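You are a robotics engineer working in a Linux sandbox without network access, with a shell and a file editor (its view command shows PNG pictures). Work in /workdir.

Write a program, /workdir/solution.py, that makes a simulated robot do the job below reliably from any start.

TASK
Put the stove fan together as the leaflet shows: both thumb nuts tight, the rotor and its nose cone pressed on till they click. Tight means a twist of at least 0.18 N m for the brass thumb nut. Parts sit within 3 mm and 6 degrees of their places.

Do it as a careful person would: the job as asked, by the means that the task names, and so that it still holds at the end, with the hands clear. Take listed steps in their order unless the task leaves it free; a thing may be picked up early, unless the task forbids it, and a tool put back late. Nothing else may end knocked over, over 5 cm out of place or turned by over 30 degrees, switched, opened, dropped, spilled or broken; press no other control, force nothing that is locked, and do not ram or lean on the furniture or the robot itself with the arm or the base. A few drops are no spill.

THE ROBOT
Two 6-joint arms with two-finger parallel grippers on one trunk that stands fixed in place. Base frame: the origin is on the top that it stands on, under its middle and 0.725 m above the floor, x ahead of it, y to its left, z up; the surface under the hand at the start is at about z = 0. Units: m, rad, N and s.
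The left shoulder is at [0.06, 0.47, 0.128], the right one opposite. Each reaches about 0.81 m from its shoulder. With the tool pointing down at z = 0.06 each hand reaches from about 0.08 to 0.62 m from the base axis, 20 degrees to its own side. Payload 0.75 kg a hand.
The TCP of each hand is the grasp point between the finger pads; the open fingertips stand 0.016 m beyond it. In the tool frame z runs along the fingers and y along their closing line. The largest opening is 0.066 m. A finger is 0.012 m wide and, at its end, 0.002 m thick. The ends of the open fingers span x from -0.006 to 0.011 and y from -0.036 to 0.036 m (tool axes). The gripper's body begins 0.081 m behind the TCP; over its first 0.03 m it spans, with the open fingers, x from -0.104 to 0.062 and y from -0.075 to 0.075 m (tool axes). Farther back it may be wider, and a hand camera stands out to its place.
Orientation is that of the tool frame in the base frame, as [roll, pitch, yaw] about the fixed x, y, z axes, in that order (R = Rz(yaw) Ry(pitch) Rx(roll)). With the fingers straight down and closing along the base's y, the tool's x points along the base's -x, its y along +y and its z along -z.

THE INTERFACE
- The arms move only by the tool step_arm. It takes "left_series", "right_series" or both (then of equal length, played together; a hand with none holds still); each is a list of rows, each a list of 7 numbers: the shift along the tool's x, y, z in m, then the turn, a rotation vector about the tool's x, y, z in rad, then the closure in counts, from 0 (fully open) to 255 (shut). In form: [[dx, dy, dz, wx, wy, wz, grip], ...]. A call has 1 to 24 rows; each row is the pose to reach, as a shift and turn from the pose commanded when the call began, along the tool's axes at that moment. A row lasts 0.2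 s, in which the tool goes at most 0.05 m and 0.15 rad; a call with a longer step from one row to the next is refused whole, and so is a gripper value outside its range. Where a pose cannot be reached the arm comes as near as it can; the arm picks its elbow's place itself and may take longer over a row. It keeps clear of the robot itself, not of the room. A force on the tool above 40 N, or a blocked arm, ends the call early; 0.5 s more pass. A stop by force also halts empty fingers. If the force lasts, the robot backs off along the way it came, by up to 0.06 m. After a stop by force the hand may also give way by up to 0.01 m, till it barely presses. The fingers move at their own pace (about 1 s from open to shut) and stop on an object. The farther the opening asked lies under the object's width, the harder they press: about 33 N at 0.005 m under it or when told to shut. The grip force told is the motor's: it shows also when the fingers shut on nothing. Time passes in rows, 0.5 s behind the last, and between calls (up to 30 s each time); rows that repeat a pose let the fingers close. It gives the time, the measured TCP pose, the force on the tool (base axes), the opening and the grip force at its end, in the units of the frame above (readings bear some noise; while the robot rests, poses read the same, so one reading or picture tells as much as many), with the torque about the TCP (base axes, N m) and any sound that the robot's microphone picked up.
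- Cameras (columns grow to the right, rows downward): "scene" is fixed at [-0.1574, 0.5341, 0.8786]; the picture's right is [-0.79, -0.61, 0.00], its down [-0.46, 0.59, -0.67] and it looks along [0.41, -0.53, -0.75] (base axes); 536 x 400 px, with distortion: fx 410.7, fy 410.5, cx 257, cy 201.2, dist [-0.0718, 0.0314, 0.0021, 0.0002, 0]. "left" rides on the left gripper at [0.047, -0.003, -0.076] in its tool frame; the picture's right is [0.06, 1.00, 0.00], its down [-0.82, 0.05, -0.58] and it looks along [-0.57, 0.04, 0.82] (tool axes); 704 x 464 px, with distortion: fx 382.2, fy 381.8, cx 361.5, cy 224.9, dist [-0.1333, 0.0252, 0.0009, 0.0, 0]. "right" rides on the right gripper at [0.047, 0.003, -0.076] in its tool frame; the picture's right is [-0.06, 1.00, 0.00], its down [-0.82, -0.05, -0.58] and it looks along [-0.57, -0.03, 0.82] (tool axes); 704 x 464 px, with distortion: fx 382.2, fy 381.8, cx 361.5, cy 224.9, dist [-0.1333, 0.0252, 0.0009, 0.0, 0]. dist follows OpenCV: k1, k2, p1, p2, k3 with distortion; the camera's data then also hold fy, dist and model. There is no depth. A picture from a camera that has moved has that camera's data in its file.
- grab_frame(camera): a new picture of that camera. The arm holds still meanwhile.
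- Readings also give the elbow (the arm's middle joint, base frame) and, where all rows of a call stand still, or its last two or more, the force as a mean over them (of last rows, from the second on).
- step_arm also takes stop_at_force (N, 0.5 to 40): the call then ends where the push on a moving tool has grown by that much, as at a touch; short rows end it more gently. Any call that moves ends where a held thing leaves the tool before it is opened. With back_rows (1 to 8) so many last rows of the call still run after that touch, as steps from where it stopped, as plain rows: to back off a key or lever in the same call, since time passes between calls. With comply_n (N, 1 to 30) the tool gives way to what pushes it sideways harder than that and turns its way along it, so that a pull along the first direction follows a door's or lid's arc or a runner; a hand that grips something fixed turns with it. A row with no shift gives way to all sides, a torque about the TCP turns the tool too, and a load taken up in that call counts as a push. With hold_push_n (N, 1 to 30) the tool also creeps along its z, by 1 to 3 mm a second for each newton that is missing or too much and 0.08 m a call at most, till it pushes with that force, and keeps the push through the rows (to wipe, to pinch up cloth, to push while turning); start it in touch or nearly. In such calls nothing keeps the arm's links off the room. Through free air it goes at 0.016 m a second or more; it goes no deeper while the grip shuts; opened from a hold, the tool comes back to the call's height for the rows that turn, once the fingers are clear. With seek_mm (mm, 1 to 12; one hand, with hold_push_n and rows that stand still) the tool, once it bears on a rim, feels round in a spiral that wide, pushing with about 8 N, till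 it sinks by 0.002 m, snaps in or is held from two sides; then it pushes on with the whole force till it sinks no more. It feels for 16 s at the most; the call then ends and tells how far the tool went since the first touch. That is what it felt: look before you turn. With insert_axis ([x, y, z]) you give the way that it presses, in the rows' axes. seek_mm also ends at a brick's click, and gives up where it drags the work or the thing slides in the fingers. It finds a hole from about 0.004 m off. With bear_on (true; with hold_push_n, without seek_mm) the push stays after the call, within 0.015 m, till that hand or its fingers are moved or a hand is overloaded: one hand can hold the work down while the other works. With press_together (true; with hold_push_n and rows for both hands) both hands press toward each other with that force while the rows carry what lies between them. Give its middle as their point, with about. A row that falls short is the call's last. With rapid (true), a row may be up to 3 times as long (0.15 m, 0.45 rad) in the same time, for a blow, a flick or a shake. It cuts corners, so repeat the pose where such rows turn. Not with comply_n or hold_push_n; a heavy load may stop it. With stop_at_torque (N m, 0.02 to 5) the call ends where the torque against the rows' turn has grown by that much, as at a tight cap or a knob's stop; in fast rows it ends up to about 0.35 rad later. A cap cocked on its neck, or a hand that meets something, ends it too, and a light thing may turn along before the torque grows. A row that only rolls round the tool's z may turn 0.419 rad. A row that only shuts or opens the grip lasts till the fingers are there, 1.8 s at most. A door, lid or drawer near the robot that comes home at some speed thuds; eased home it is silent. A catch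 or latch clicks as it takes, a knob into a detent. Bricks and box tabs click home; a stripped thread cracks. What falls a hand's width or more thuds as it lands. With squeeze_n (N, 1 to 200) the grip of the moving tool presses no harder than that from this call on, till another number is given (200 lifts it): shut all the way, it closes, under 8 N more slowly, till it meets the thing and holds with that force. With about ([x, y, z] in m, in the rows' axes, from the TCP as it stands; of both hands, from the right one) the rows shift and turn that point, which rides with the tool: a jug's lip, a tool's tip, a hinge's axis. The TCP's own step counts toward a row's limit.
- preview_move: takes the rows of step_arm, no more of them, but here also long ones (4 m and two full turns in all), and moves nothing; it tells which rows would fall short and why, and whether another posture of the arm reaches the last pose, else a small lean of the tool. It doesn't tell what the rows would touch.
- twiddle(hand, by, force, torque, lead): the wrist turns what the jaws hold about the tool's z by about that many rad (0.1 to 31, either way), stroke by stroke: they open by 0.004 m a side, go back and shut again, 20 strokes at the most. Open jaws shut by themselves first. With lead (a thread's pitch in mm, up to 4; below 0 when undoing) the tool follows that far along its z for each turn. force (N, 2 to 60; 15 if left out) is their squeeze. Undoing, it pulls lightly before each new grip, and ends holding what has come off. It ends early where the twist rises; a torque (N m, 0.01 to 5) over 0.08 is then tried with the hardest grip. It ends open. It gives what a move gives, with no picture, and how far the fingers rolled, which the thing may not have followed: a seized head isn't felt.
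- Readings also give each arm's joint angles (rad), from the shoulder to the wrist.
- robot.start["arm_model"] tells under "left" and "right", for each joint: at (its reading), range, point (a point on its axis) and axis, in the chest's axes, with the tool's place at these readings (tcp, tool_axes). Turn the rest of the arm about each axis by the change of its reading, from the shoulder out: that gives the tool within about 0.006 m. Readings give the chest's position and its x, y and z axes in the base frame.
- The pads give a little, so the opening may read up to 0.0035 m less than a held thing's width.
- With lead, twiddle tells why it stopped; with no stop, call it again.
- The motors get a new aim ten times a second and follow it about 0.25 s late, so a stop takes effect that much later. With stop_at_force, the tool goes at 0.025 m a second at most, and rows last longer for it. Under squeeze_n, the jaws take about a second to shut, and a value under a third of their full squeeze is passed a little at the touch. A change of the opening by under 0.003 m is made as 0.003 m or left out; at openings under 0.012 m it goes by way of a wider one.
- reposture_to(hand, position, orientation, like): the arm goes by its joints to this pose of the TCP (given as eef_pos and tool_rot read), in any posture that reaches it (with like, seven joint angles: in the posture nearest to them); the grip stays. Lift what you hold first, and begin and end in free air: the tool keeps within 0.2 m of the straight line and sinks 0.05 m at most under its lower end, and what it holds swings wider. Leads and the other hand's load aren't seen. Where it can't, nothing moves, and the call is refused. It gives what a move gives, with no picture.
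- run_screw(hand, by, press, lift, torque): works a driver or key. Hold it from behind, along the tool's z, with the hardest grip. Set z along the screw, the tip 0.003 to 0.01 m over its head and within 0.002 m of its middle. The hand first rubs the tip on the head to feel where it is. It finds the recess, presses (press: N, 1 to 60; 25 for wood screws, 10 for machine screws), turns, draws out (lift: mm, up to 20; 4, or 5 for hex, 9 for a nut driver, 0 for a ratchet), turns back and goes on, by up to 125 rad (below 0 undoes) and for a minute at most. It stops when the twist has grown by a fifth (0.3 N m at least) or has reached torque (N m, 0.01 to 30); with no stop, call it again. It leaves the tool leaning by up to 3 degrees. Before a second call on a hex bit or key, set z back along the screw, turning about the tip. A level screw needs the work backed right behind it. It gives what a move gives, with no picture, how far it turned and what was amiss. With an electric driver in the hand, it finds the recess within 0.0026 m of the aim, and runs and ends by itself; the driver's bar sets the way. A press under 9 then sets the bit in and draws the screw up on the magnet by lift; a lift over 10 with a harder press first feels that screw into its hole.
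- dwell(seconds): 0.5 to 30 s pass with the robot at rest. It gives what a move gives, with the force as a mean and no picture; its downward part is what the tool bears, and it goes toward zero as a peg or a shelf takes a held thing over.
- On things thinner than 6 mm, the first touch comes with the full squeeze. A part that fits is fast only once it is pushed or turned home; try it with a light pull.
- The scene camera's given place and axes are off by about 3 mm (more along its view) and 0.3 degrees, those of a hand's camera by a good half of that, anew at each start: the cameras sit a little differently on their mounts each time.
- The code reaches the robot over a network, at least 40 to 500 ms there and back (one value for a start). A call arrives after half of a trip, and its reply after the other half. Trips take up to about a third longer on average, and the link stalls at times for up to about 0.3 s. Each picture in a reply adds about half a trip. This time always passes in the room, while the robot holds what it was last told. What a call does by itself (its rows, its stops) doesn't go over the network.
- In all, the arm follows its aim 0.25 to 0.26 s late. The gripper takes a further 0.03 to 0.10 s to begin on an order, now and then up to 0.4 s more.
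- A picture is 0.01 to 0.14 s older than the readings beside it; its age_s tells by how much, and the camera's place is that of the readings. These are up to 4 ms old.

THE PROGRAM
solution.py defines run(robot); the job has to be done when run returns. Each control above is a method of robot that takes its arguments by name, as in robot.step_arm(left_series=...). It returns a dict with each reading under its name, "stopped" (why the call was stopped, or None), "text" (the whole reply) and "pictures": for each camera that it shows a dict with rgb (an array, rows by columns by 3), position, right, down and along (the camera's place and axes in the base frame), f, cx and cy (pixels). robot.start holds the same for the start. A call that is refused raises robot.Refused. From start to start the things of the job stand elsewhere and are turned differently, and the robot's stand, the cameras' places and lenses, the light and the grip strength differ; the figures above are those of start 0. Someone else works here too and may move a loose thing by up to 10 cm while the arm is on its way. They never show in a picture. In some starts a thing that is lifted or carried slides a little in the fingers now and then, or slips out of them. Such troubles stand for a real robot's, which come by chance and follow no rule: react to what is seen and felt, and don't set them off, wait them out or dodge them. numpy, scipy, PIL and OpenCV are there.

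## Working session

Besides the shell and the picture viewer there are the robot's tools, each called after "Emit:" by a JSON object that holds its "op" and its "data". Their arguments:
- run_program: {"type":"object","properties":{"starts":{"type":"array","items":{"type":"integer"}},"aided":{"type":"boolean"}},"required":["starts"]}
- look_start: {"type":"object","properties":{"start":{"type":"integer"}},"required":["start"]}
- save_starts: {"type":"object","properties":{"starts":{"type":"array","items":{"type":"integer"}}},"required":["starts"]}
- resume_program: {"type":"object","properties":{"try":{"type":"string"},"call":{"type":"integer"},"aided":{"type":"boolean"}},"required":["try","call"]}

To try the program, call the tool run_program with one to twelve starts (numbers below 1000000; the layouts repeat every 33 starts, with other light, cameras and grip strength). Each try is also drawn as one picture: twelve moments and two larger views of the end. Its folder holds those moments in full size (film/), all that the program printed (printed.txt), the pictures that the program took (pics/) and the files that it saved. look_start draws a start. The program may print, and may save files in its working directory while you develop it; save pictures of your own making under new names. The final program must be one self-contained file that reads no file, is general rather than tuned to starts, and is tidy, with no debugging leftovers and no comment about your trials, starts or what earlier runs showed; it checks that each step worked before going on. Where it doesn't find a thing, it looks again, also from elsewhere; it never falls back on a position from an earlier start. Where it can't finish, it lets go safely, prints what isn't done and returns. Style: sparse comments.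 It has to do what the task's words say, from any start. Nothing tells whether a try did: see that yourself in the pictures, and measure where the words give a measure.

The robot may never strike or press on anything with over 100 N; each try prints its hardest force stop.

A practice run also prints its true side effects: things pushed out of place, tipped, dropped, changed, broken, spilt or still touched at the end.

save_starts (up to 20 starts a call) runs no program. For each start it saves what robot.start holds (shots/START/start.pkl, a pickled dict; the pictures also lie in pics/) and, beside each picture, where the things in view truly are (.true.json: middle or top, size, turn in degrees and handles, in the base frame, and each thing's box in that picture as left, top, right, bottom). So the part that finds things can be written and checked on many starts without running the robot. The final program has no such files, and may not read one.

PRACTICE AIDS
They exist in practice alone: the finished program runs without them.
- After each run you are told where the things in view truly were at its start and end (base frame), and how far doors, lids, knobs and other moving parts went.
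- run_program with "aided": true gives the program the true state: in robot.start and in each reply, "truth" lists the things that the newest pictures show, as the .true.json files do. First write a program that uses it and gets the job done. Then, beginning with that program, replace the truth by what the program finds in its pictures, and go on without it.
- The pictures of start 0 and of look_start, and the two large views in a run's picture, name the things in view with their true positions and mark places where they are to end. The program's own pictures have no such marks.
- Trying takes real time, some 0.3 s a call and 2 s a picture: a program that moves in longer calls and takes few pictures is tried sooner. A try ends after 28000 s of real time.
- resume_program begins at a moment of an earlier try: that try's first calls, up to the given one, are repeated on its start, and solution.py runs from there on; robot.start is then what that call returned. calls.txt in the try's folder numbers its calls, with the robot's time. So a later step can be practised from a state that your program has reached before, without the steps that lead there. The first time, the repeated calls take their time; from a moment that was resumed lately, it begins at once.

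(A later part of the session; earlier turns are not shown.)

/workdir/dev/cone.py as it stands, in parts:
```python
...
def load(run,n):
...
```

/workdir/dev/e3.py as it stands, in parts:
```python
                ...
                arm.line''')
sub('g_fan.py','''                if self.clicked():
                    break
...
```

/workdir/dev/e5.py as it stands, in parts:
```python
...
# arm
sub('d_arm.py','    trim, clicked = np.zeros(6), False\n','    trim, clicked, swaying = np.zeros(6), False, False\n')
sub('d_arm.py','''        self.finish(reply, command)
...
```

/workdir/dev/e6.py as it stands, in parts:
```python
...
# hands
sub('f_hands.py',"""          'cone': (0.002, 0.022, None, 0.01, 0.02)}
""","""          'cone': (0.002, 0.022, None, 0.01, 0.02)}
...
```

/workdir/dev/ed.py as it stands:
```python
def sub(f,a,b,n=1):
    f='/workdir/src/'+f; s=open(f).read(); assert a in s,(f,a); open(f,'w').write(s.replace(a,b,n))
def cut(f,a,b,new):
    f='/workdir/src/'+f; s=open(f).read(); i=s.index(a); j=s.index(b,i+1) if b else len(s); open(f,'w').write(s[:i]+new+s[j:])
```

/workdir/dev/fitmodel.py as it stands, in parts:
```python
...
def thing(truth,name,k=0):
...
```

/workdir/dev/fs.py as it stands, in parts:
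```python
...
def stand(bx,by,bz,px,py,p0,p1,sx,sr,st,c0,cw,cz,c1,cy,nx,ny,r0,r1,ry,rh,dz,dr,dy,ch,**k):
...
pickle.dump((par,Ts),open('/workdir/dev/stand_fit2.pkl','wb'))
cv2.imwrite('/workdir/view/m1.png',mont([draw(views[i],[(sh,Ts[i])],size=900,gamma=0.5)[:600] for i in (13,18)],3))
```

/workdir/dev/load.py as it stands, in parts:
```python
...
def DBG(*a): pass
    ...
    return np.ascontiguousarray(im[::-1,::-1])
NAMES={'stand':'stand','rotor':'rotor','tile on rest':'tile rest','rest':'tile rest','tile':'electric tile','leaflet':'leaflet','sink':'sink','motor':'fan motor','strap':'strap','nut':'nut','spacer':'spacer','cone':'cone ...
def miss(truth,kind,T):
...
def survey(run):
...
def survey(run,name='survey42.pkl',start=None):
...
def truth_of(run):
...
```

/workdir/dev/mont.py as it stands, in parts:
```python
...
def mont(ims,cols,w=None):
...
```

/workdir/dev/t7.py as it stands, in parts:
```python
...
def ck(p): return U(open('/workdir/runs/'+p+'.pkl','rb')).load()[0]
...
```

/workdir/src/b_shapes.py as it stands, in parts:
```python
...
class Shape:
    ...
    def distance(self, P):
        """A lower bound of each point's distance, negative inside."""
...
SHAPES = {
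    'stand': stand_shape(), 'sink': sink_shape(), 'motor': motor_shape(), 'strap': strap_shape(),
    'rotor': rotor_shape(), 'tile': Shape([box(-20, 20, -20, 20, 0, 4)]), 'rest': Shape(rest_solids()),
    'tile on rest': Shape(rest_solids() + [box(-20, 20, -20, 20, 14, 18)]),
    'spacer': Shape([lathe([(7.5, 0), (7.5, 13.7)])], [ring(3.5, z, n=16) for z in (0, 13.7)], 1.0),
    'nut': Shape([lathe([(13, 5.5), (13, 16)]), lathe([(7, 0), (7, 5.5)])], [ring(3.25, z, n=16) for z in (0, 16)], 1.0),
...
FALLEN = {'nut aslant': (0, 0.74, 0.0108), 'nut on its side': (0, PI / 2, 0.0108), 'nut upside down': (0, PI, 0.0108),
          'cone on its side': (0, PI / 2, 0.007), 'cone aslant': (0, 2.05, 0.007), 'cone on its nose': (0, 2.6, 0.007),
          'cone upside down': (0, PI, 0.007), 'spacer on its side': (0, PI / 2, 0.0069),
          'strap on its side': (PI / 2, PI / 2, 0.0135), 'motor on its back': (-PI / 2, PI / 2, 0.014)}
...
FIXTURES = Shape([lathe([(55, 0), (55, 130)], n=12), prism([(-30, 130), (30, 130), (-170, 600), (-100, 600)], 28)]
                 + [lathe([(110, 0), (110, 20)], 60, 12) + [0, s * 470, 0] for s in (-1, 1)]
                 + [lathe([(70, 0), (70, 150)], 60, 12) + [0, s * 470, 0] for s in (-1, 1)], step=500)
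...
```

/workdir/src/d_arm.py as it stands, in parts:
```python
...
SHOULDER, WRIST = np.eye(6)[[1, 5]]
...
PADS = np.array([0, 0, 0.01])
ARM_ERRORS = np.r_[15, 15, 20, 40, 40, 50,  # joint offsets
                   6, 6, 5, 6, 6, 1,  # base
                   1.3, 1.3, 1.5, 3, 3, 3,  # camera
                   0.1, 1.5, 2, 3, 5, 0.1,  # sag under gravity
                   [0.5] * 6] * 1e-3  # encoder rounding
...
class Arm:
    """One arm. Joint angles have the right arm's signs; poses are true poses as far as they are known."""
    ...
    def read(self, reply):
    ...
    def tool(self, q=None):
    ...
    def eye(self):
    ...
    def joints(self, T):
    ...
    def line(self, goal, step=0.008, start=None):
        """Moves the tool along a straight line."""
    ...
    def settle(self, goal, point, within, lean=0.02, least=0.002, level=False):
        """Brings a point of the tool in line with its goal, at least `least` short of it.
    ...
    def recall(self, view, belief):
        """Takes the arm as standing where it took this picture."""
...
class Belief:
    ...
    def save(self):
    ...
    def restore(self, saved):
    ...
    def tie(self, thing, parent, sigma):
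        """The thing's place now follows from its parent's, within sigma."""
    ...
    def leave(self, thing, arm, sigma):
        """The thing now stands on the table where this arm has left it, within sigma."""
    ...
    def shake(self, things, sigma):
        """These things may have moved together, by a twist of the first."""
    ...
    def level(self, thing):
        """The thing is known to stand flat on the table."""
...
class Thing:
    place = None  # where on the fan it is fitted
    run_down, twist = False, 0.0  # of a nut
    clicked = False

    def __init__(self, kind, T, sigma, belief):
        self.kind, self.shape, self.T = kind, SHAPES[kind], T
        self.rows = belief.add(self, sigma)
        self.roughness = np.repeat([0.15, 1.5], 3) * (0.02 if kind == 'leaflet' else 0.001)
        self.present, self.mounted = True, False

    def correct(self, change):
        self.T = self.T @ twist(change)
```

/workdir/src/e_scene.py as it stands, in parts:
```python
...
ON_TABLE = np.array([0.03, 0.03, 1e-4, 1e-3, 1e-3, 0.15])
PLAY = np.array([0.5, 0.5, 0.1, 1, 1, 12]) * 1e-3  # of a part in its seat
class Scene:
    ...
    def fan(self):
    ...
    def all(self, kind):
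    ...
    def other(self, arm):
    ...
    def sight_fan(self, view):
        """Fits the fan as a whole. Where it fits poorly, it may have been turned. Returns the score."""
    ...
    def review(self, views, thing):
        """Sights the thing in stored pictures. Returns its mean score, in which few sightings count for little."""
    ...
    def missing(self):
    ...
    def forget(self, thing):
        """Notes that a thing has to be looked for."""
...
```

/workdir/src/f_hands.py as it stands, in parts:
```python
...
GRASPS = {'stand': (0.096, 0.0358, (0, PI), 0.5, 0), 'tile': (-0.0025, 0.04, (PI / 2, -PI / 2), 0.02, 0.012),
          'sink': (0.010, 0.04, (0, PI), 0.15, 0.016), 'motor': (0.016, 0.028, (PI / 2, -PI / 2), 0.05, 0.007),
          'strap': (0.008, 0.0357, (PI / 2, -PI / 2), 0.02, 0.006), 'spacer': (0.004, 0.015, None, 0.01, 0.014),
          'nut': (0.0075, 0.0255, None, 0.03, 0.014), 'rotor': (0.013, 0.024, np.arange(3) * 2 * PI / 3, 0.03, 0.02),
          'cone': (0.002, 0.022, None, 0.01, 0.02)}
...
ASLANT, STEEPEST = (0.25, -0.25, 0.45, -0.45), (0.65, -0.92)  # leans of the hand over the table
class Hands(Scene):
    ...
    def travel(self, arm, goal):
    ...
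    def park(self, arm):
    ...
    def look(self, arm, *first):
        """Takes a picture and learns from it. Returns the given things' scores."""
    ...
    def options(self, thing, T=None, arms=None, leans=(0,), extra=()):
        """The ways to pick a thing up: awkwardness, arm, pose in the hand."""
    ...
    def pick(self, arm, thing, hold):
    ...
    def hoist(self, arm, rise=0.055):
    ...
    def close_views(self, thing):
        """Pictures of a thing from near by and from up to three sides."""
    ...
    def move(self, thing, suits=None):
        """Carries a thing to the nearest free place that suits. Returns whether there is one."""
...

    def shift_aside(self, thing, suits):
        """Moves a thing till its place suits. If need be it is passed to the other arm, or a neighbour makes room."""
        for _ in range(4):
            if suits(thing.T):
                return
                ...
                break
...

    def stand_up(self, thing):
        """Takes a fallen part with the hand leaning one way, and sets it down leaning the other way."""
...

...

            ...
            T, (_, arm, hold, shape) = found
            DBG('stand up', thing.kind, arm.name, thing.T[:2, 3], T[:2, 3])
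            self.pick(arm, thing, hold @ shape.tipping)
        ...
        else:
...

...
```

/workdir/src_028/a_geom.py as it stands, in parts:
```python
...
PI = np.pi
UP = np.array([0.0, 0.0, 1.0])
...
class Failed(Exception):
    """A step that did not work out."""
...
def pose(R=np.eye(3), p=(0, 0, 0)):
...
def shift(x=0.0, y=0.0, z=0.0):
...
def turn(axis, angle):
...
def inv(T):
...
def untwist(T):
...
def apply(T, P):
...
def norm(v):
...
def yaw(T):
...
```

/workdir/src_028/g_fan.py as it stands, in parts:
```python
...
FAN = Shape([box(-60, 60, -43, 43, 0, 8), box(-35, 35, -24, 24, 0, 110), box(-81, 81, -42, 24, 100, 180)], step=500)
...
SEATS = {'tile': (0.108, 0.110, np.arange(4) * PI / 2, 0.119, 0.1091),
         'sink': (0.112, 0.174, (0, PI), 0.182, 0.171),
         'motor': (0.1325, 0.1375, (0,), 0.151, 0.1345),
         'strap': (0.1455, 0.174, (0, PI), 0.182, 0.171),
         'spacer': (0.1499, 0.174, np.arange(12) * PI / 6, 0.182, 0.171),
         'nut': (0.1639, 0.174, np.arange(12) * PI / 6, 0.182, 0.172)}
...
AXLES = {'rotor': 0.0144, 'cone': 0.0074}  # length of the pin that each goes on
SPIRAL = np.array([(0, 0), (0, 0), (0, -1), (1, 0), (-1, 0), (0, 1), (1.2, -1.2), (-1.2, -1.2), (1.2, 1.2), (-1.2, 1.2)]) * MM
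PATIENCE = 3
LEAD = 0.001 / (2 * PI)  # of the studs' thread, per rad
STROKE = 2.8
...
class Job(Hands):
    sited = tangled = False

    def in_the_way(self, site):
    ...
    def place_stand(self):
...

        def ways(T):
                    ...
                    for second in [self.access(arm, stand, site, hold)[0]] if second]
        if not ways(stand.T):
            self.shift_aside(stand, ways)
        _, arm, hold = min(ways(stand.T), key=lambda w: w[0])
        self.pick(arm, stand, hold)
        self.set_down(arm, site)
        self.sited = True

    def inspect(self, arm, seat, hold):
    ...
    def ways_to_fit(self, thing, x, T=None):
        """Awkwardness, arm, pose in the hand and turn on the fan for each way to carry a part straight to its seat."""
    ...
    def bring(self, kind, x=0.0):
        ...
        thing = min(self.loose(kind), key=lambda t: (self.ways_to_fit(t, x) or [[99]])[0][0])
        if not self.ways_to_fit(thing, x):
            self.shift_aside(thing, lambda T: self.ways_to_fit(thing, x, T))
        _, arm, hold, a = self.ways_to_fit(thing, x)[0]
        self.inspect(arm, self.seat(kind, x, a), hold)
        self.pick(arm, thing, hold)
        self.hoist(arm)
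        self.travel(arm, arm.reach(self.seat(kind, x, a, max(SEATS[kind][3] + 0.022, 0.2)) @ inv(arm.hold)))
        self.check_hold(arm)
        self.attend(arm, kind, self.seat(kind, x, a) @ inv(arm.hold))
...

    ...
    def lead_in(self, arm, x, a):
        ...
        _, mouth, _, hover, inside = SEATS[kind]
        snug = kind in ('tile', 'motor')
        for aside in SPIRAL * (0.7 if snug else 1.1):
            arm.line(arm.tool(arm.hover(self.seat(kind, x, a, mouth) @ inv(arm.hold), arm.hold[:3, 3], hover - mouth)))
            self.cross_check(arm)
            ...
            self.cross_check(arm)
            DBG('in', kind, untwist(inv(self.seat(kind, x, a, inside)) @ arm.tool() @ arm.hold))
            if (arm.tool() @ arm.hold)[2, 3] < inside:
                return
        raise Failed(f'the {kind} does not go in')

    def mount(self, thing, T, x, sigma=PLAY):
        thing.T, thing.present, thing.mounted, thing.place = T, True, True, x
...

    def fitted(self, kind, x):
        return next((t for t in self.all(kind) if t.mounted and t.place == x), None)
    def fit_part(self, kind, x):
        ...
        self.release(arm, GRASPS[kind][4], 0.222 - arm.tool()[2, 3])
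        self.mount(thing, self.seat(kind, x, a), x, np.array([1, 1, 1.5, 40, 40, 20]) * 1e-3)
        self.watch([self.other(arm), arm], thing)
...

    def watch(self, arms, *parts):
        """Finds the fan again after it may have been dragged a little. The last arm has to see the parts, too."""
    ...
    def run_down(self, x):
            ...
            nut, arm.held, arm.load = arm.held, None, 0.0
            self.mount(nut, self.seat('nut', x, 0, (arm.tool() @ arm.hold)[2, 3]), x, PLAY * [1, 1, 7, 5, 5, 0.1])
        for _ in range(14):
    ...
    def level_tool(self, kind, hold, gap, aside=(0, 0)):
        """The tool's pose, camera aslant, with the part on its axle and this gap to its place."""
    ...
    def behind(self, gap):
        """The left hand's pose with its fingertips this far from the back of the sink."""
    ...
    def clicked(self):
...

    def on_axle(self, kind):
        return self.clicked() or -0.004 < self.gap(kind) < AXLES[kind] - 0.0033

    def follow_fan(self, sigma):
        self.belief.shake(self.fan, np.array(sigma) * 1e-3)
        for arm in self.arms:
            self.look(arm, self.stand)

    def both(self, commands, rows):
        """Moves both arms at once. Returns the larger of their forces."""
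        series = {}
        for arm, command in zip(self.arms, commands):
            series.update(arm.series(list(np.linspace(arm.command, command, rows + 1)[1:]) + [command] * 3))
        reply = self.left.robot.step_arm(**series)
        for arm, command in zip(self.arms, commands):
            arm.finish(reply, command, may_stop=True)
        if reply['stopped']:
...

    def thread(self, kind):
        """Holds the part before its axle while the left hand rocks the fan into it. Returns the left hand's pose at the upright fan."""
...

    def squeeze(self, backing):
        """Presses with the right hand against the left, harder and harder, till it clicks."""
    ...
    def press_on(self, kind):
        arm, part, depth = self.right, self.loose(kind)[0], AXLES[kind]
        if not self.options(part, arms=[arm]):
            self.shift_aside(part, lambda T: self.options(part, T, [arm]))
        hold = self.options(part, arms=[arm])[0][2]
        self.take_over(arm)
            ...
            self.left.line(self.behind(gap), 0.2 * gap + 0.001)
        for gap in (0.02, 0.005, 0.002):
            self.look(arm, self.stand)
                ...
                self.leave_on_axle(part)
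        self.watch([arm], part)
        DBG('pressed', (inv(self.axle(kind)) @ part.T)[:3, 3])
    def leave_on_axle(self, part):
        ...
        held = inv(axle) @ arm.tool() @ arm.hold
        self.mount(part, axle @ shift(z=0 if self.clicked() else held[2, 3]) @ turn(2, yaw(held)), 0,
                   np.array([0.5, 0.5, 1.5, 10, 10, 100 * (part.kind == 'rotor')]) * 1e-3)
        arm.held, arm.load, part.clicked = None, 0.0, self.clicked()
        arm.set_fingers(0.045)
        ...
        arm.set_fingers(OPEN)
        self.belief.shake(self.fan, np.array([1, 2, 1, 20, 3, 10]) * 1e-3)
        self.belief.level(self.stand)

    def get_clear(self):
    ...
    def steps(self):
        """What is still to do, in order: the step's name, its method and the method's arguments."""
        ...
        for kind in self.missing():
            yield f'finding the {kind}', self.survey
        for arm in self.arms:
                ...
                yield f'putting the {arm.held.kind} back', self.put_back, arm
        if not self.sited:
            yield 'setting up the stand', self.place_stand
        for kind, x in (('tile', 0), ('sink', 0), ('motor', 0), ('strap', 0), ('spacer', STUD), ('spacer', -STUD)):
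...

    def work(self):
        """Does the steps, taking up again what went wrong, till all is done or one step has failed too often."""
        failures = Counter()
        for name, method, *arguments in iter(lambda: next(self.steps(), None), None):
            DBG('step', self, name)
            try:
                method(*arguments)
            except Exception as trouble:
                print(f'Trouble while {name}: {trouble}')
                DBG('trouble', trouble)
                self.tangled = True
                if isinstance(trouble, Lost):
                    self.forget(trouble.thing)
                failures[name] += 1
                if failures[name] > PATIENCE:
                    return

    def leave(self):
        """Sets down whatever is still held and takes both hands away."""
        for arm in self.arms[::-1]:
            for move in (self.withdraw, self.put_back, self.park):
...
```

```bash
cd /workdir/dev; cat > e7.py <<'E'
from ed import sub,cut
sub('d_arm.py','''    place = None  # where on the fan it is fitted
''','''    place, facing = None, 0.0  # where on the fan it goes
''')
sub('g_fan.py','''    sited = tangled = False
''','''    site = lost = None
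    tangled = False
''')
sub('g_fan.py','''        if not ways(stand.T):
            self.shift_aside(stand, ways)
''','''        self.shift_aside(stand, ways)
''')
sub('g_fan.py','''        self.sited = True
''','''        self.site = site

    def sited(self):
        return self.site is not None and (self.fan[1:] or norm(untwist(inv(self.site) @ self.stand.T) / ON_TABLE * [1, 1, 0, 0, 0, 1]) < 0.7)
''')
sub('g_fan.py','''        if not self.ways_to_fit(thing, x):
            self.shift_aside(thing, lambda T: self.ways_to_fit(thing, x, T))
''','''        self.shift_aside(thing, lambda T: self.ways_to_fit(thing, x, T))
''')
sub('g_fan.py','''        self.pick(arm, thing, hold)
        self.hoist(arm)
        self.travel(arm, arm.reach(self.seat''','''        self.pick(arm, thing, hold)
        thing.place, thing.facing = x, a
        self.hoist(arm)
        self.travel(arm, arm.reach(self.seat''')
sub('g_fan.py','''        snug = kind in ('tile', 'motor')
        for aside in SPIRAL * (0.7 if snug else 1.1):
''','''        snug, drifts = kind in ('tile', 'motor'), [np.zeros(2)]
        for aside in np.vstack([(0, 0), SPIRAL]) * (0.5 if snug else 1.0):
            aside = aside - np.sum(drifts, 0) / (len(drifts) - 0.5)
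''')
sub('g_fan.py','''            DBG('in', kind, untwist(inv(self.seat(kind, x, a, inside)) @ arm.tool() @ arm.hold))
            if (arm.tool() @ arm.hold)[2, 3] < inside:
                return
''','''            off = untwist(inv(self.seat(kind, x, a, inside)) @ arm.tool() @ arm.hold)
            DBG('in', kind, off)
            if off[2] < 0 and (kind != 'tile' or norm(off[:2]) < 0.001 - off[2]):
                return
            drifts.append(np.clip(off[:2] - aside, -0.0012, 0.0012))
''')
cut('g_fan.py','    def mount(self','    def fitted','''    def mount(self, thing, T, sigma=PLAY):
        thing.T, thing.present, thing.mounted = T, True, True
        self.belief.tie(thing, self.stand, sigma)

''')
cut('g_fan.py',"        self.mount(thing, self.seat(kind, x, a), x, np.array",'    def watch','''        self.mount(thing, self.seat(kind, x, a), UNSURE)
        self.watch([self.other(arm), arm], thing)
        if not self.accept(thing) and not self.search_fan(thing):
            raise Failed(f'the {kind} does not sit right')

    def accept(self, part):
        """Counts a part as fitted if it has been seen to sit right. Returns whether it does."""
        seat = self.seat(part.kind, part.place, part.facing)
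        off = untwist(inv(seat) @ part.T)
        DBG('result', part.kind, off)
        part.mounted = False
        if norm(off[:2]) < {'tile': 0.0012, 'motor': 0.0016}.get(part.kind, 0.0025) and off[2] < 0.0025 and norm(off[3:]) < 0.08:
            self.mount(part, seat @ shift(*off[:2] / 2))
        return part.mounted

    def search_fan(self, part):
        """Looks closely for a part where it was last seen and in its seat. Returns whether it is fitted."""
        places = [part.T] + ([self.seat(part.kind, part.place, part.facing)] if part.kind in SEATS else [])
        self.forget(part)
        part.T = places[-1]
        views = self.close_views(part)
        for view in views:
            view.arm.recall(view, self.belief)
            self.sight_fan(view)
        before, tries = self.belief.save(), []
        for part.T in places:
            self.belief.tie(part, self.stand, 2.5 * UNSURE)
            tries.append((self.review(views, part), self.belief.save()))
            self.belief.restore(before)
        for arm in self.arms:
            arm.read(arm.reply)
        score, best = max(tries, key=lambda t: t[0])
        DBG('on the fan', part.kind, [round(t[0], 2) for t in tries])
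        if score > 0.5:
            self.belief.restore(best)
            part.present = True
            part.mounted = part.kind in ('nut', *AXLES) or self.accept(part)
        return part.mounted

    def seek(self):
        self.survey()
        if self.lost and self.lost.place is not None and self.lost.kind in self.missing():
            self.search_fan(self.lost)
        if self.missing():
            raise Failed(f'the {self.missing()[0]} is nowhere to be seen')

''')
sub('g_fan.py',"(arm.tool() @ arm.hold)[2, 3]), x, PLAY","(arm.tool() @ arm.hold)[2, 3]), PLAY")
sub('g_fan.py',"PATIENCE = 3\n","UNSURE = np.array([1, 1, 1.5, 40, 40, 20]) * 1e-3  # of a part that has just been let go\nPATIENCE = 3\n")
cut('g_fan.py','    def on_axle','    def follow_fan','''    def within(self, kind, gap):
        """Whether the part has clicked or come this near to its place."""
        return self.clicked() or -0.005 < self.gap(kind) < gap

''')
cut('g_fan.py','    def thread','    def squeeze','''    def offer(self, kind, aside):
        """Holds the part before its axle while the left hand rocks the fan into it. Returns the left hand's pose at the upright fan."""
        arm, depth = self.right, AXLES[kind]
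        for gap in (0.006, 0.002):
            arm.line(self.level_tool(kind, arm.hold, depth + gap, aside), 0.2 * gap + 0.001)
            self.look(arm, self.stand)
        arm.settle(self.level_tool(kind, arm.hold, depth + 0.0015, aside), arm.hold[:3, 3], 0.0005, 0.02, -0.0005, True)
        short, backing = self.gap(kind) - depth, self.behind(0)
        for reach in (0.003, 0.0055, 0.008):
            self.left.line(backing @ shift(z=short + reach), 0.0015)
            self.follow_fan(ROCKING)
            DBG('rock', reach, np.array(self.left.reply['left_force']) / 1e3)
            if self.within(kind, depth - 0.0033) or self.left.reply['left_force'] @ backing[:3, 2] < -8:
                break
        return backing

    def push_home(self, kind):
        """Tries places round about till the part goes onto its axle, and presses it home."""
        for aside in SPIRAL:
            backing = self.offer(kind, aside)
            for gap in (AXLES[kind] - 0.001, 0.0045, 0.003):
                if self.within(kind, gap):
                    self.squeeze(backing)
                    self.follow_fan(ROCKING)
                    backing = self.behind(0)
                    DBG('clicked', self.clicked(), self.gap(kind))
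                    if self.clicked():
                        return
            if self.within(kind, 0.0025):
                return
            self.left.line(backing @ shift(z=-0.003), 0.002)
            self.right.line(self.level_tool(kind, self.right.hold, AXLES[kind] + 0.008), 0.002)
            self.let_fan_rest()
            self.follow_fan(ROCKING * [1, 1, 0, 0, 0, 1])
            self.left.line(self.behind(0.003), 0.002)
        raise Failed(f'the {kind} does not go on')

    def let_fan_rest(self):
        self.belief.shake(self.fan, ROCKING)
        self.belief.level(self.stand)

''')
sub('g_fan.py',"self.belief.shake(self.fan, np.array(sigma) * 1e-3)","self.belief.shake(self.fan, sigma)")
sub('g_fan.py',"PATIENCE = 3\n","ROCKING = np.array([1, 2, 1, 20, 3, 10]) * 1e-3  # of the fan between the hands\nPATIENCE = 3\n")
sub('g_fan.py','''        if not self.options(part, arms=[arm]):
            self.shift_aside(part, lambda T: self.options(part, T, [arm]))
''','''        self.shift_aside(part, lambda T: self.options(part, T, [arm]))
''')
cut('g_fan.py',"        for gap in (0.02, 0.005, 0.002):","        self.watch([arm], part)",'''        self.look(arm, self.stand)
        arm.line(self.level_tool(kind, arm.hold, depth + 0.02), 0.005)
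        self.look(arm, self.stand)
        self.left.clicked = self.right.clicked = False
        try:
            self.push_home(kind)
        finally:
            if arm.held and self.within(kind, 0.0025):
                self.leave_on_axle(part)
''')
sub('g_fan.py',''' @ turn(2, yaw(held)), 0,
''',''' @ turn(2, yaw(held)),
''')
sub('g_fan.py',"arm.held, arm.load, part.clicked = None, 0.0, self.clicked()","arm.held, arm.load, part.place, part.clicked = None, 0.0, 0, self.clicked()")
sub('g_fan.py','''        self.belief.shake(self.fan, np.array([1, 2, 1, 20, 3, 10]) * 1e-3)
        self.belief.level(self.stand)
''','''        self.let_fan_rest()
''')
sub('g_fan.py',"yield f'finding the {kind}', self.survey","yield f'finding the {kind}', self.seek")
sub('g_fan.py','''        if not self.sited:
''','''        for thing in self.things:
            if thing.kind in FALLEN:
                yield f'standing the {thing.kind.split()[0]} up', self.stand_up, thing
        if not self.sited():
''')
cut('g_fan.py','    def work(self)','    def leave(self)','''    def work(self):
        """Does the steps, taking up again what went wrong, till all is done or one step has been tried too often."""
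        tries = Counter()
        for name, method, *arguments in iter(lambda: next(self.steps(), None), None):
            tries[name] += 1
            if tries[name] > PATIENCE:
                return
            DBG('step', self, name)
            try:
                method(*arguments)
            except Exception as trouble:
                print(f'Trouble while {name}: {trouble}')
                DBG('trouble', trouble)
                self.tangled = True
                if isinstance(trouble, Lost):
                    self.lost = trouble.thing
                    self.forget(self.lost)
            tries.pop('getting the hands clear', None) if not self.tangled else None

''')
sub('g_fan.py',"            tries.pop('getting the hands clear', None) if not self.tangled else None\n","")
sub('g_fan.py',"            if tries[name] > PATIENCE:","            if tries[name] > PATIENCE * (5 if self.tangled else 1):")
sub('g_fan.py',"PATIENCE = 3\n","PATIENCE = 6\n")
E
python3 e7.py; cat t8.py | head -40; ls /workdir/shots/0 /workdir/shots/0/pics; python3 - <<'E'
exec(open('/workdir/dev/load.py').read())
for t in truth_of('start1'): print({k:v for k,v in t.items() if k!='box'})
E
```

```text
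import sys; A=sys.argv[1:]; sys.argv=sys.argv[:1]
exec(open('/workdir/dev/t7.py').read())
def DBG(*a): pass
for p in A:
    job=ck(p); print(p, [a.shoulder[:3,3].round(3) for a in job.arms], [a.base()[:3,3].round(3) for a in job.arms])
    for x in (0.14,0.16,0.18,0.2,0.22):
        row=[]
        for y in (-0.03,-0.02,-0.01,0,0.01):
            def m(arm,dx,z,dy=0):
                q=arm.reach(shift(x+dx,y+dy,z)@pose(DOWN))
                if q is None: q=arm.reach(shift(x+dx,y+dy,z)@turn(2,PI)@pose(DOWN))
                return 0 if q is None else q[2]
            row.append('%.2f/%.2f/%.2f'%(m(job.right,STUD,0.23),m(job.left,0,0.225),m(job.left,STUD,0.21)))
        print(x,row)
/workdir/shots/0:
pics
start.pkl

/workdir/shots/0/pics:
000_left.json
000_left.png
000_left.true.json
000_right.json
000_right.png
000_right.true.json
000_scene.json
000_scene.png
000_scene.true.json
{'name': 'stove fan stand', 'centre': [0.174, 0.022, 0.087], 'size': [0.12, 0.085, 0.175], 'yaw': 133.0, 'tilt': 0, 'foot_top_z': [0.0, 0.175]}
{'name': 'thermoelectric tile', 'centre': [0.263, 0.341, 0.016], 'size': [0.04, 0.04, 0.004], 'yaw': -90.0, 'tilt': 0, 'foot_top_z': [0.014, 0.018]}
{'name': 'finned heat sink', 'centre': [0.148, 0.18, 0.028], 'size': [0.16, 0.04, 0.057], 'yaw': 177.0, 'tilt': 0, 'foot_top_z': [0.0, 0.057]}
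{'name': 'fan motor', 'centre': [0.301, 0.242, 0.014], 'size': [0.028, 0.028, 0.053], 'yaw': -120.0, 'tilt': 90, 'foot_top_z': [0.0, 0.028]}
{'name': 'motor strap', 'centre': [0.37, 0.31, 0.009], 'size': [0.092, 0.022, 0.019], 'yaw': 12.0, 'tilt': 0, 'foot_top_z': [0.0, 0.019]}
{'name': 'steel spacer', 'centre': [0.408, -0.021, 0.007], 'size': [0.015, 0.015, 0.014], 'yaw': -61.0, 'tilt': 0, 'foot_top_z': [0.0, 0.014]}
{'name': 'steel spacer', 'centre': [0.252, -0.191, 0.007], 'size': [0.015, 0.015, 0.014], 'yaw': 150.0, 'tilt': 0, 'foot_top_z': [0.0, 0.014]}
{'name': 'brass thumb nut', 'centre': [0.39, 0.064, 0.008], 'size': [0.026, 0.026, 0.016], 'yaw': 14.0, 'tilt': 0, 'foot_top_z': [0.0, 0.016]}
{'name': 'brass thumb nut', 'centre': [0.121, -0.237, 0.008], 'size': [0.026, 0.026, 0.016], 'yaw': -26.0, 'tilt': 0, 'foot_top_z': [0.0, 0.016]}
{'name': 'three-vaned rotor', 'centre': [0.505, -0.251, 0.016], 'size': [0.142, 0.126, 0.032], 'yaw': -14.0, 'tilt': 0, 'foot_top_z': [0.0, 0.032]}
{'name': 'nose cone', 'centre': [0.15, -0.096, 0.01], 'size': [0.022, 0.022, 0.019], 'yaw': -118.0, 'tilt': 0, 'foot_top_z': [0.0, 0.019]}
{'name': 'leaflet', 'centre': [0.562, 0.2, 0.118], 'size': [0.42, 0.235, 0.236], 'yaw': -91.0, 'tilt': 0, 'foot_top_z': [0.0, 0.236]}
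{'name': 'tile rest', 'centre': [0.263, 0.341, 0.007], 'size': [0.06, 0.07, 0.014], 'yaw': -90.0, 'tilt': 0, 'foot_top_z': [0.0, 0.014]}
```

```bash
cd /workdir/dev; sed -i 's/^PATIENCE = 6/PATIENCE = 7/' ../src/g_fan.py; cat > dry.py <<'E'
# kinematic dry run: dry.py MODE first last   (MODE: plain, move, drop)
import sys; A=sys.argv[1:]
exec(open('/workdir/dev/load.py').read())
import traceback
LOG=[]
def DBG(tag,*a):
    if tag=='move': LOG.append('move %s %s %s %s>%s'%(a[0],a[1][0],a[2][0],(a[3]*1e3).round(),(a[4]*1e3).round()))
    if tag=='stand up': LOG.append('up %s %s %s>%s'%(a[0],a[1][0],(a[2]*1e3).round(),(a[3]*1e3).round()))
    if tag=='witness' and (a[4]>0.21 or a[0]<0.02): LOG.append('wit%s'%(a,))
    if tag=='trouble': LOG.append('TROUBLE %s @%s'%(a[0],'<'.join(f.name for f in traceback.extract_tb(a[0].__traceback__)[::-1][:4])))
_print=print
def print(*a): pass
def go(s,q): s.q=np.array(q); s.command=s.q
Arm.jump=go
Arm.follow=lambda s,path,relax=True: go(s,list(path)[-1])
Arm.send=lambda s,c:None
def settle(s,goal,point,within,lean=0,least=0,level=False): go(s,s.joints(goal))
Arm.settle=settle
def lower(s,height,point,push,free=0):
    T=s.tool(); go(s,s.joints(shift(z=max(height,0)-apply(T,point)[2])@T)); return 0
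Arm.lower=lower
def roll(s,angle,step=0,**o): go(s,s.q+angle*WRIST); return False
Arm.roll=roll
def set_fingers(s,w):
    if w==0:
        p=apply(s.tool(),PADS); t=min((t for t in JOB.things if t.kind in GRASPS),key=lambda t:norm(apply(t.T,(GRASPS[t.kind][0]+0.005)*UP)-p)); w=GRASPS[t.kind][1]-0.001
    s.width=w
Arm.set_fingers=set_fingers
def freespot(job,kind,near,rng,lo,hi,margin):
    for _ in range(1000):
        a=rng.uniform(0,7); p=near+rng.uniform(lo,hi)*np.array([np.cos(a),np.sin(a)])
        T=shift(*p)@turn(2,rng.uniform(0,7))
        if p[0]>0.03 and all(sh.distance(apply(inv(P)@T,SHAPES[kind].P)).min()>margin for sh,P in [(t.shape,t.T) for t in job.things]+[(FIXTURES,np.eye(4))]): return T
class Dry(Job):
    def add(s,kind,T): 
        t=Thing(kind,T,ON_TABLE,s.belief); return t
    def look(s,arm,*first): s.view=None; return [1]*len(first)
    def check_hold(s,*a): pass
    def cross_check(s,arm): pass
    def wring(s,*a): return True
    def push_home(s,kind):
        s.right.line(s.level_tool(kind,s.right.hold,-0.006)); s.left.line(s.behind(-0.012)); s.left.line(s.behind(0)); s.right.clicked=True
    def examine(s,thing):
        n=len(s.close_views(thing)); assert n,'no close views'
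        if n<3: LOG.append('views %d'%n)
        name=thing.kind.split()[0]; a=np.arccos(np.clip(thing.shape.axis[2],-1,1)); thing.present=False
        ax=thing.T[:3,:3]@thing.shape.axis
        if a<0.7: s.add(name,thing.T)
        else: s.add(min((k for k in FALLEN if k.startswith(name)),key=lambda k:abs(FALLEN[k][1]-a)),shift(*thing.T[:2,3])@turn(2,np.arctan2(ax[1],ax[0])))
    def pick(s,arm,thing,hold):
        s.count+=1
        if s.count==s.event and MODE=='move' and thing.kind not in('tile',):
            thing.present=False; T=freespot(s,thing.kind,thing.T[:2,3],s.rng,0.03,0.1,0.01); thing.present=True
            if T is not None:
                thing.T=T; LOG.append('MOVED %s %s'%(thing.kind,(T[:2,3]*1e3).round())); raise Failed('moved')
        super().pick(arm,thing,hold)
        if s.count==s.event and MODE=='drop' and thing.kind not in('stand',):
            kind=s.rng.choice([thing.kind]+[k for k in FALLEN if k.startswith(thing.kind)])
            u=s.rng.uniform(0,0.8); T=freespot(s,kind,thing.T[:2,3]*(1-u)+u*s.stand.T[:2,3],s.rng,0,0.08,0.002)
            if T is not None:
                arm.held=None; arm.load=0; s.add(str(kind),T); LOG.append('DROPPED %s %s'%(kind,(T[:2,3]*1e3).round())); raise Failed('moved')
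class V: pass
def photograph(s,b): v=V(); v.arm=s; return v
Arm.photograph=photograph
MODE=A[0]
for n in (range(int(A[1]),int(A[2])) if len(A)>2 else map(int,A[1].split(','))):
    class Rb: start=pickle.load(open('/workdir/shots/%d/start.pkl'%(n%33),'rb'))
    JOB=job=Dry(Rb); LOG.clear(); job.rng=np.random.default_rng(n); job.count=0; job.event=job.rng.integers(1,13)
    for arm in job.arms:
        arm.command=arm.q; arm.mount=pose(Rotation.from_matrix(np.c_[[0,1,0],[-.82,0,-.57],[-.57,0,.82]]).as_matrix(),(0.047,0,-0.076))
        if n>=33: arm.error[:12]=job.rng.normal(0,0.7,12)*ARM_ERRORS[:12]
    for t in truth_of('start%d'%n):
        kind=next((k for k,v in NAMES.items() if k!='tile on rest' and v in t['name'] and (k!='stand' or 'fan' in t['name'])),None)
        if kind is None or t['centre'][1]<-0.49: continue
        T=turn(2,np.radians(t['yaw'])); m=apply(T,SHAPES[kind].middle)
        T[:3,3]=t['centre'][0]-m[0],t['centre'][1]-m[1],0.014*(kind=='tile')
        th=job.add(kind,T)
        if kind=='stand': job.stand=th
    if job.missing(): _print(n,'truth lacks',job.missing()); continue
    t0=time.time()
    for arm in job.arms: job.park(arm)
    job.work(); job.leave(); job.tangled=False
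    left=[x[0] for x in job.steps()]
    L=[l for l in dict.fromkeys(LOG) if not l.startswith('TROUBLE moved')]
    if left or not os.environ.get('Q') or any('TROUBLE' in l for l in L): _print(n,'FAIL '+left[0] if left else 'ok','%ds'%(time.time()-t0),'; '.join(L).replace('. ',' ').replace('.]',']')[:400],flush=True)
E
export OMP_NUM_THREADS=1 OPENBLAS_NUM_THREADS=1; (timeout 550 python3 dry.py plain 0 17 > /tmp/d1.txt 2>&1 &  timeout 550 python3 dry.py plain 17 33 > /tmp/d2.txt 2>&1; wait); cat /tmp/d1.txt /tmp/d2.txt
```

```text
0 ok 4s move sink r 0 [ 150 -118]>[ 130 -180]
1 ok 5s move cone r 0 [150 -96]>[ 130 -150]; move motor l 0 [313 235]>[280 240]; move nut l 0 [390  64]>[370  -0]
2 ok 3s 
3 ok 4s move sink r 0 [253  27]>[ 100 -150]; move motor l 0 [291  97]>[280 120]
4 ok 5s move sink l 0 [152  23]>[130 120]; move nut l 0 [264 -13]>[370 -30]
5 ok 3s 
6 ok 5s move spacer l 0 [312  58]>[370  30]; move cone r 0.25 [ 577 -173]>[ 460 -150]
7 ok 8s move nut l 0.25 [366  76]>[400 -30]; move cone l 0.25 [342  -8]>[370  -0]
8 ok 11s move spacer r 0 [270  29]>[ 220 -150]; move rotor r 0 [141 -27]>[ 100 -150]; move nut l 0 [329 100]>[370  -0]
9 ok 4s 
10 truth lacks ['leaflet']
11 ok 6s move sink l 0 [144  95]>[130 120]; move spacer r 0.25 [ 206 -105]>[ 160 -150]; move nut l 0 [284  99]>[370  -0]
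12 truth lacks ['leaflet']
13 ok 3s 
14 truth lacks ['spacer']
15 ok 4s move motor l 0 [316  81]>[340  90]; move nut r 0.25 [ 566 -160]>[ 460 -150]
16 FAIL setting up the stand 13s move spacer l 0.65 [105  33]>[100 120]; TROUBLE no way to move the spacer @shift_aside<place_stand<work
17 ok 5s move sink r 0 [149 -80]>[ 130 -150]; move spacer l 0 [221  34]>[220 120]
18 ok 6s move cone l 0 [273 -16]>[340  60]; move cone l 0 [340  60]>[400  -0]
19 ok 4s move spacer l 0 [190  28]>[130 120]
20 truth lacks ['cone']
21 ok 4s move nut r 0 [217 -11]>[ 310 -120]
22 ok 6s move strap r 0.25 [135  55]>[100 120]; move cone r 0.25 [186 -81]>[ 100 -150]; move motor l 0 [382 228]>[370 240]
23 ok 5s move sink r 0 [186 102]>[ 100 -180]
24 truth lacks ['spacer']
25 ok 4s move sink l 0 [229  77]>[160 120]; move cone r 0.25 [ 198 -461]>[ 220 -420]
26 ok 4s move spacer l 0 [198  88]>[220 150]
27 ok 5s move spacer r 0.25 [103 -65]>[ 100 -150]
28 FAIL setting up the stand 10s TROUBLE no way to move the spacer @shift_aside<place_stand<work
29 ok 3s move sink l 0 [148  86]>[130 120]; move nut r 0.25 [559 -86]>[ 460 -120]
30 ok 6s move spacer l 0 [178  74]>[160 120]; move spacer l 0 [240  22]>[220 120]; move nut r 0 [292 -18]>[340 -90]
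31 ok 7s move sink l 0.25 [87 85]>[100 120]; move spacer l 0 [270  69]>[340  90]; move spacer l 0.25 [344 -32]>[370 -30]; move cone r 0.25 [ 563 -110]>[ 460 -120]
32 ok 4s 
```

```bash
cd /workdir/dev; python3 - <<'E'
exec(open('/workdir/dev/load.py').read())
import matplotlib
E
cat > lay.py <<'E'
import sys; A=sys.argv[1:]
exec(open('/workdir/dev/load.py').read())
ims=[]
for n in map(int,A[0].split(',')):
    im=np.full((700,1000,3),255,np.uint8)
    def px(P): return np.rint(np.c_[500-P[:,1]*1000,650-P[:,0]*1000]).astype(np.int32)
    items=[(FIXTURES,np.eye(4),(200,200,200),''),(FAN,shift(0.19,-0.005),(0,200,0),'')]
    for t in truth_of('start%d'%n):
        kind=next((k for k,v in NAMES.items() if k!='tile on rest' and v in t['name'] and (k!='stand' or 'fan' in t['name'])),None)
        if kind is None: continue
        T=turn(2,np.radians(t['yaw'])); m=apply(T,SHAPES[kind].middle); T[:2,3]=t['centre'][0]-m[0],t['centre'][1]-m[1]
        items.append((SHAPES[kind],T,(0,0,0),kind))
    for sh,T,c,k in items:
        for s in sh.skins: cv2.polylines(im,[cv2.convexHull(px(apply(T,s)))],True,c,1)
        cv2.putText(im,k,tuple(px(T[None,:3,3])[0]+[12,0]),0,0.6,(0,0,255),1)
    for s in (-1,1): cv2.circle(im,(500+s*470,590),555,(255,0,0),1)
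    cv2.putText(im,str(n),(10,40),0,1.2,(0,0,0),2); ims.append(im)
cv2.imwrite('/workdir/view/m1.png',mont(ims,2,750))
E
python3 lay.py 16,28
```

```text
Traceback (most recent call last):
  File "<stdin>", line 2, in <module>
ModuleNotFoundError: No module named 'matplotlib'
```

View /workdir/view/m1.png

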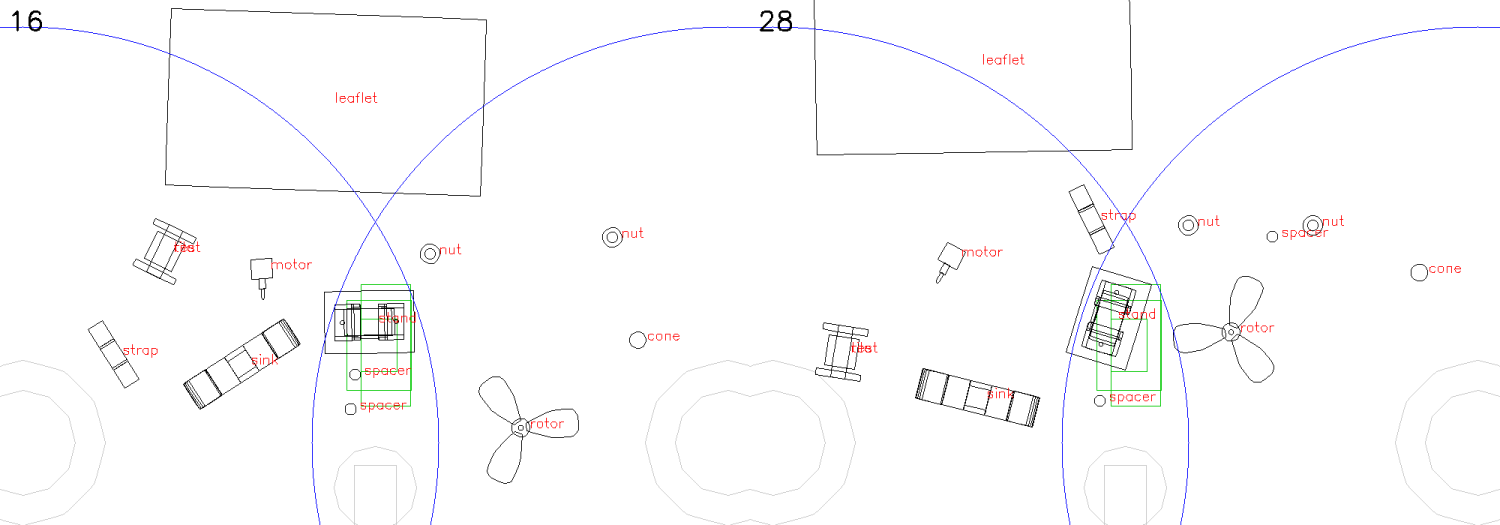

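```bash
cd /workdir/dev; cat > e8.py <<'E'
from ed import sub,cut
cut('f_hands.py','    def shift_aside','    def stand_up','''    def make_room(self, thing, neighbour):
        """Moves the neighbour away if it keeps the hands from the thing. Returns whether it did."""
        def frees(T):
            was, neighbour.T = neighbour.T, T
            ways = self.options(thing) or self.options(thing, leans=ASLANT + STEEPEST)
            neighbour.T = was
            return len(ways) > 1

        return not frees(neighbour.T) and frees(shift(x=2)) and self.move(neighbour, frees)

    def shift_aside(self, thing, suits):
        """Moves a thing till its place suits. If need be a neighbour makes room, or it is passed to the other arm."""
        for _ in range(4):
            if suits(thing.T):
                return
            if self.move(thing, suits):
                continue
            fixed = [thing] + (self.fan if self.fan[1:] else [])
            if any(self.make_room(thing, t) for t in self.things if t.kind in GRASPS and t not in fixed):
                continue
            idle = [arm for arm in self.arms if not self.options(thing, None, [arm], ASLANT)]
            if not idle or not self.move(thing, lambda T: self.options(thing, T, idle, ASLANT)):
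                break
        raise Failed(f'no way to move the {thing.kind}')

''')
sub('../dev/dry.py',"    if job.missing(): _print(n,'truth lacks',job.missing()); continue\n","    for k in job.missing(): job.add(k,shift(0.56,-0.2)@turn(2,-PI/2) if k=='leaflet' else freespot(job,k,job.stand.T[:2,3],job.rng,0.08,0.15,0.02))\n")
E
python3 e8.py; export OMP_NUM_THREADS=1 OPENBLAS_NUM_THREADS=1; ( (timeout 100 python3 dry.py plain 16,28,10,12,14,20,24;  Q=1 timeout 450 python3 dry.py move 33 99) > /tmp/d1.txt 2>&1 &  Q=1 timeout 550 python3 dry.py drop 33 99 > /tmp/d2.txt 2>&1; wait); cat /tmp/d1.txt; echo; cat /tmp/d2.txt
```

```text
16 ok 9s move spacer l 0.65 [105  33]>[100 120]; move stand l 0 [221   8]>[250  -0]; move spacer r 0 [151  27]>[ 220 -150]; move nut r 0.25 [312 -73]>[ 310 -120]
28 ok 10s move stand l 0 [226  22]>[220  90]; move spacer r 0.25 [116  34]>[ 100 -210]; move motor l 0 [309 231]>[310 240]; move strap l 0.25 [358  45]>[370  60]
10 FAIL pressing the rotor on 10s move sink r 0 [ 186 -115]>[ 160 -180]; move spacer r 0 [269 -92]>[ 310 -120]; TROUBLE no way to move the rotor @shift_aside<press_on<work
12 FAIL pressing the cone on 9s move sink l 0 [184  74]>[190 150]; TROUBLE no way to move the cone @shift_aside<press_on<work
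14 ok 5s move sink l 0.25 [116  25]>[100 180]; move spacer l 0 [180  17]>[190 120]; move spacer l 0 [306  56]>[310  90]
20 ok 4s move sink l 0 [200 114]>[130 120]; move cone l 0.25 [220 -69]>[ 190 -150]
24 ok 4s move sink l 0.25 [ 94 100]>[100 120]
43 FAIL pressing the rotor on 12s move sink r 0 [ 186 -115]>[ 160 -180]; move spacer r 0 [269 -92]>[ 310 -120]; MOVED strap [356 -28]; move strap r 0.25 [356 -28]>[370  60]; TROUBLE no way to move the rotor @shift_aside<press_on<work
45 FAIL pressing the cone on 9s move sink l 0 [184  74]>[190 150]; TROUBLE no way to move the cone @shift_aside<press_on<work
76 FAIL pressing the rotor on 10s move sink r 0 [ 186 -115]>[ 160 -180]; move spacer r 0 [269 -92]>[ 310 -120]; MOVED strap [401  53]; TROUBLE no way to move the rotor @shift_aside<press_on<work
78 FAIL pressing the cone on 9s move sink l 0 [184  74]>[190 150]; MOVED nut [ 284 -103]; TROUBLE no way to move the cone @shift_aside<press_on<work

40 FAIL standing the spacer up 7s DROPPED spacer on its side [295   0]; TROUBLE no way to move the spacer on its side @shift_aside<stand_up<work
43 FAIL pressing the rotor on 12s move sink r 0 [ 186 -115]>[ 160 -180]; move spacer r 0 [269 -92]>[ 310 -120]; DROPPED strap on its side [358  10]; move strap on its side l 0 [358  10]>[370  60]; up strap on its side r [370  60]>[370  60]; TROUBLE no way to move the rotor @shift_aside<press_on<work
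45 FAIL pressing the cone on 10s move sink l 0 [184  74]>[190 150]; TROUBLE no way to move the cone @shift_aside<press_on<work
54 FAIL fitting the sink 10s move nut r 0 [217 -11]>[ 310 -120]; DROPPED sink [165  78]; TROUBLE no way to move the sink @shift_aside<bring<fit_part<work
57 FAIL setting up the stand 1s move sink l 0.25 [ 94 100]>[100 120]; DROPPED sink [180  52]; move stand l 0 [179 -41]>[250 -60]; TROUBLE the left arm cannot reach its goal @joints<line<release<set_down; TROUBLE the left arm cannot reach its goal @joints<line<withdraw<get_clear
63 FAIL fitting the sink 12s move spacer l 0 [178  74]>[160 120]; move spacer l 0 [240  22]>[220 120]; move nut r 0 [292 -18]>[340 -90]; DROPPED sink [116  81]; TROUBLE no way to move the sink @shift_aside<bring<fit_part<work
70 FAIL fitting the spacer 28s move sink l 0 [152  23]>[130 120]; move nut r 0 [264 -13]>[370 -30]; DROPPED spacer [269   6]; TROUBLE no way to move the spacer @shift_aside<bring<fit_part<work
72 FAIL putting the cone upside down back 4s move spacer l 0 [312  58]>[370  30]; DROPPED cone upside down [ 357 -130]; up cone upside down r [ 357 -130]>[ 340 -120]; TROUBLE the right arm cannot reach its goal @travel<set_down<put_back<stand_up; TROUBLE the right arm cannot reach its goal @travel<set_down<put_back<work; TROUBLE the right arm cannot reach its goal @joints<line<hoist<set_down
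73 FAIL standing the nut up 15s move nut l 0 [366  76]>[ 100 -120]; DROPPED nut aslant [ 41 -87]; TROUBLE no way to move the nut aslant @shift_aside<stand_up<work
76 FAIL pressing the rotor on 11s move sink r 0 [ 186 -115]>[ 160 -180]; move spacer r 0 [269 -92]>[ 310 -120]; DROPPED strap on its side [317 -11]; up strap on its side l [317 -11]>[340  -0]; move strap l 0.25 [340   0]>[370  30]; TROUBLE no way to move the rotor @shift_aside<press_on<work
78 FAIL pressing the cone on 10s move sink l 0 [184  74]>[190 150]; DROPPED nut aslant [337 -54]; move nut aslant r 0 [337 -54]>[ 340 -180]; up nut aslant r [ 340 -180]>[ 340 -180]; TROUBLE no way to move the cone @shift_aside<press_on<work
90 FAIL fitting the spacer 26s move spacer l 0 [312  22]>[370  -0]; DROPPED spacer [290  -2]; TROUBLE no way to move the spacer @shift_aside<bring<fit_part<work
98 FAIL standing the strap up 9s DROPPED strap on its side [179  86]; TROUBLE no way to move the strap on its side @shift_aside<stand_up<work
```

```bash
cd /workdir/dev; python3 lay.py 10,12; python3 - <<'E'
import sys; sys.argv=sys.argv[:1]
exec(open('/workdir/dev/t7.py').read())
for r in ('028_start10/ck0042',):
    print([(t.kind,(t.T[:2,3]*1e3).round()) for t in ck(r).things if t.kind in('leaflet','rotor','cone')])
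E
```

```text
[('rotor', array([ 473., -393.])), ('leaflet', array([566.,  99.])), ('cone', array([ 487., -229.]))]
```

```bash
cd /workdir/runs; grep -l "left the tool" */log.txt */printed.txt | head -20; grep -B3 -A2 "left the tool" 028_start11/log.txt | cut -c1-150; cd ../dev; sed -i 's/shift(0.56,-0.2)@turn/shift(0.56,0.15)@turn/' dry.py; cat >> dry.py <<'E'
    if left and os.environ.get('W'):
        for t in job.things:
            if os.environ['W']==t.kind and not t.mounted:
                _print(t.kind,t.T[:2,3]*1e3,[(l,[(a.name[0]) for _,a,_ in job.options(t,leans=[l])]) for l in (0,0.25,-.25,.45,-.45,.65,-.65,-.8,-.92)],[(u.kind,(u.T[:2,3]*1e3).round()) for u in job.things if not u.mounted])
E
W=spacer python3 dry.py drop 90,70
```

```text
025_start3/log.txt
026_start5/log.txt
028_start1/log.txt
028_start11/log.txt
014_start27/printed.txt
017_start12/printed.txt
020_start12/printed.txt
 601 grip nut 23.2 [-0.3 -0.1 -0.5  4.5 -2.4 -2.3]
602 hold nut 0.27 [-0.3  0.1 -0.   0.6 -4.  -0.1] w 23.2
   [605] heard: thud
   [605] stopped (right hand): the held thing left the tool; the commanded pose is now the measured one
Trouble while running a thumb nut down: the nut slipped out of the fingers
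   at finish:614 < jump:604 < travel:1207 < bring:1540 < run_down:1647 < work:1865 Lost
90 FAIL fitting the spacer 27s move spacer l 0 [312  22]>[370  -0]; DROPPED spacer [290  -2]; TROUBLE no way to move the spacer @shift_aside<bring<fit_part<work
spacer [290.   -1.7] [(0, []), (0.25, []), (-0.25, []), (0.45, []), (-0.45, []), (0.65, []), (-0.65, []), (-0.8, []), (-0.92, [])] [('stand', array([210.,  -5.])), ('nut', array([ 326., -345.])), ('nut', array([429., -77.])), ('rotor', array([ 321., -240.])), ('cone', array([ 176., -326.])), ('leaflet', array([563., 188.])), ('rest', array([176., 265.])), ('spacer', array([290.,  -2.]))]
70 FAIL fitting the spacer 27s move sink l 0 [152  23]>[130 120]; move nut r 0 [264 -13]>[370 -30]; DROPPED spacer [269   6]; TROUBLE no way to move the spacer @shift_aside<bring<fit_part<work
spacer [268.5   6. ] [(0, []), (0.25, []), (-0.25, []), (0.45, []), (-0.45, []), (0.65, []), (-0.65, []), (-0.8, []), (-0.92, [])] [('stand', array([190.,  -5.])), ('nut', array([ 320., -219.])), ('nut', array([370., -30.])), ('rotor', array([ 261., -349.])), ('cone', array([ 289., -120.])), ('leaflet', array([569., 182.])), ('rest', array([203., 324.])), ('spacer', array([269.,   6.]))]
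```

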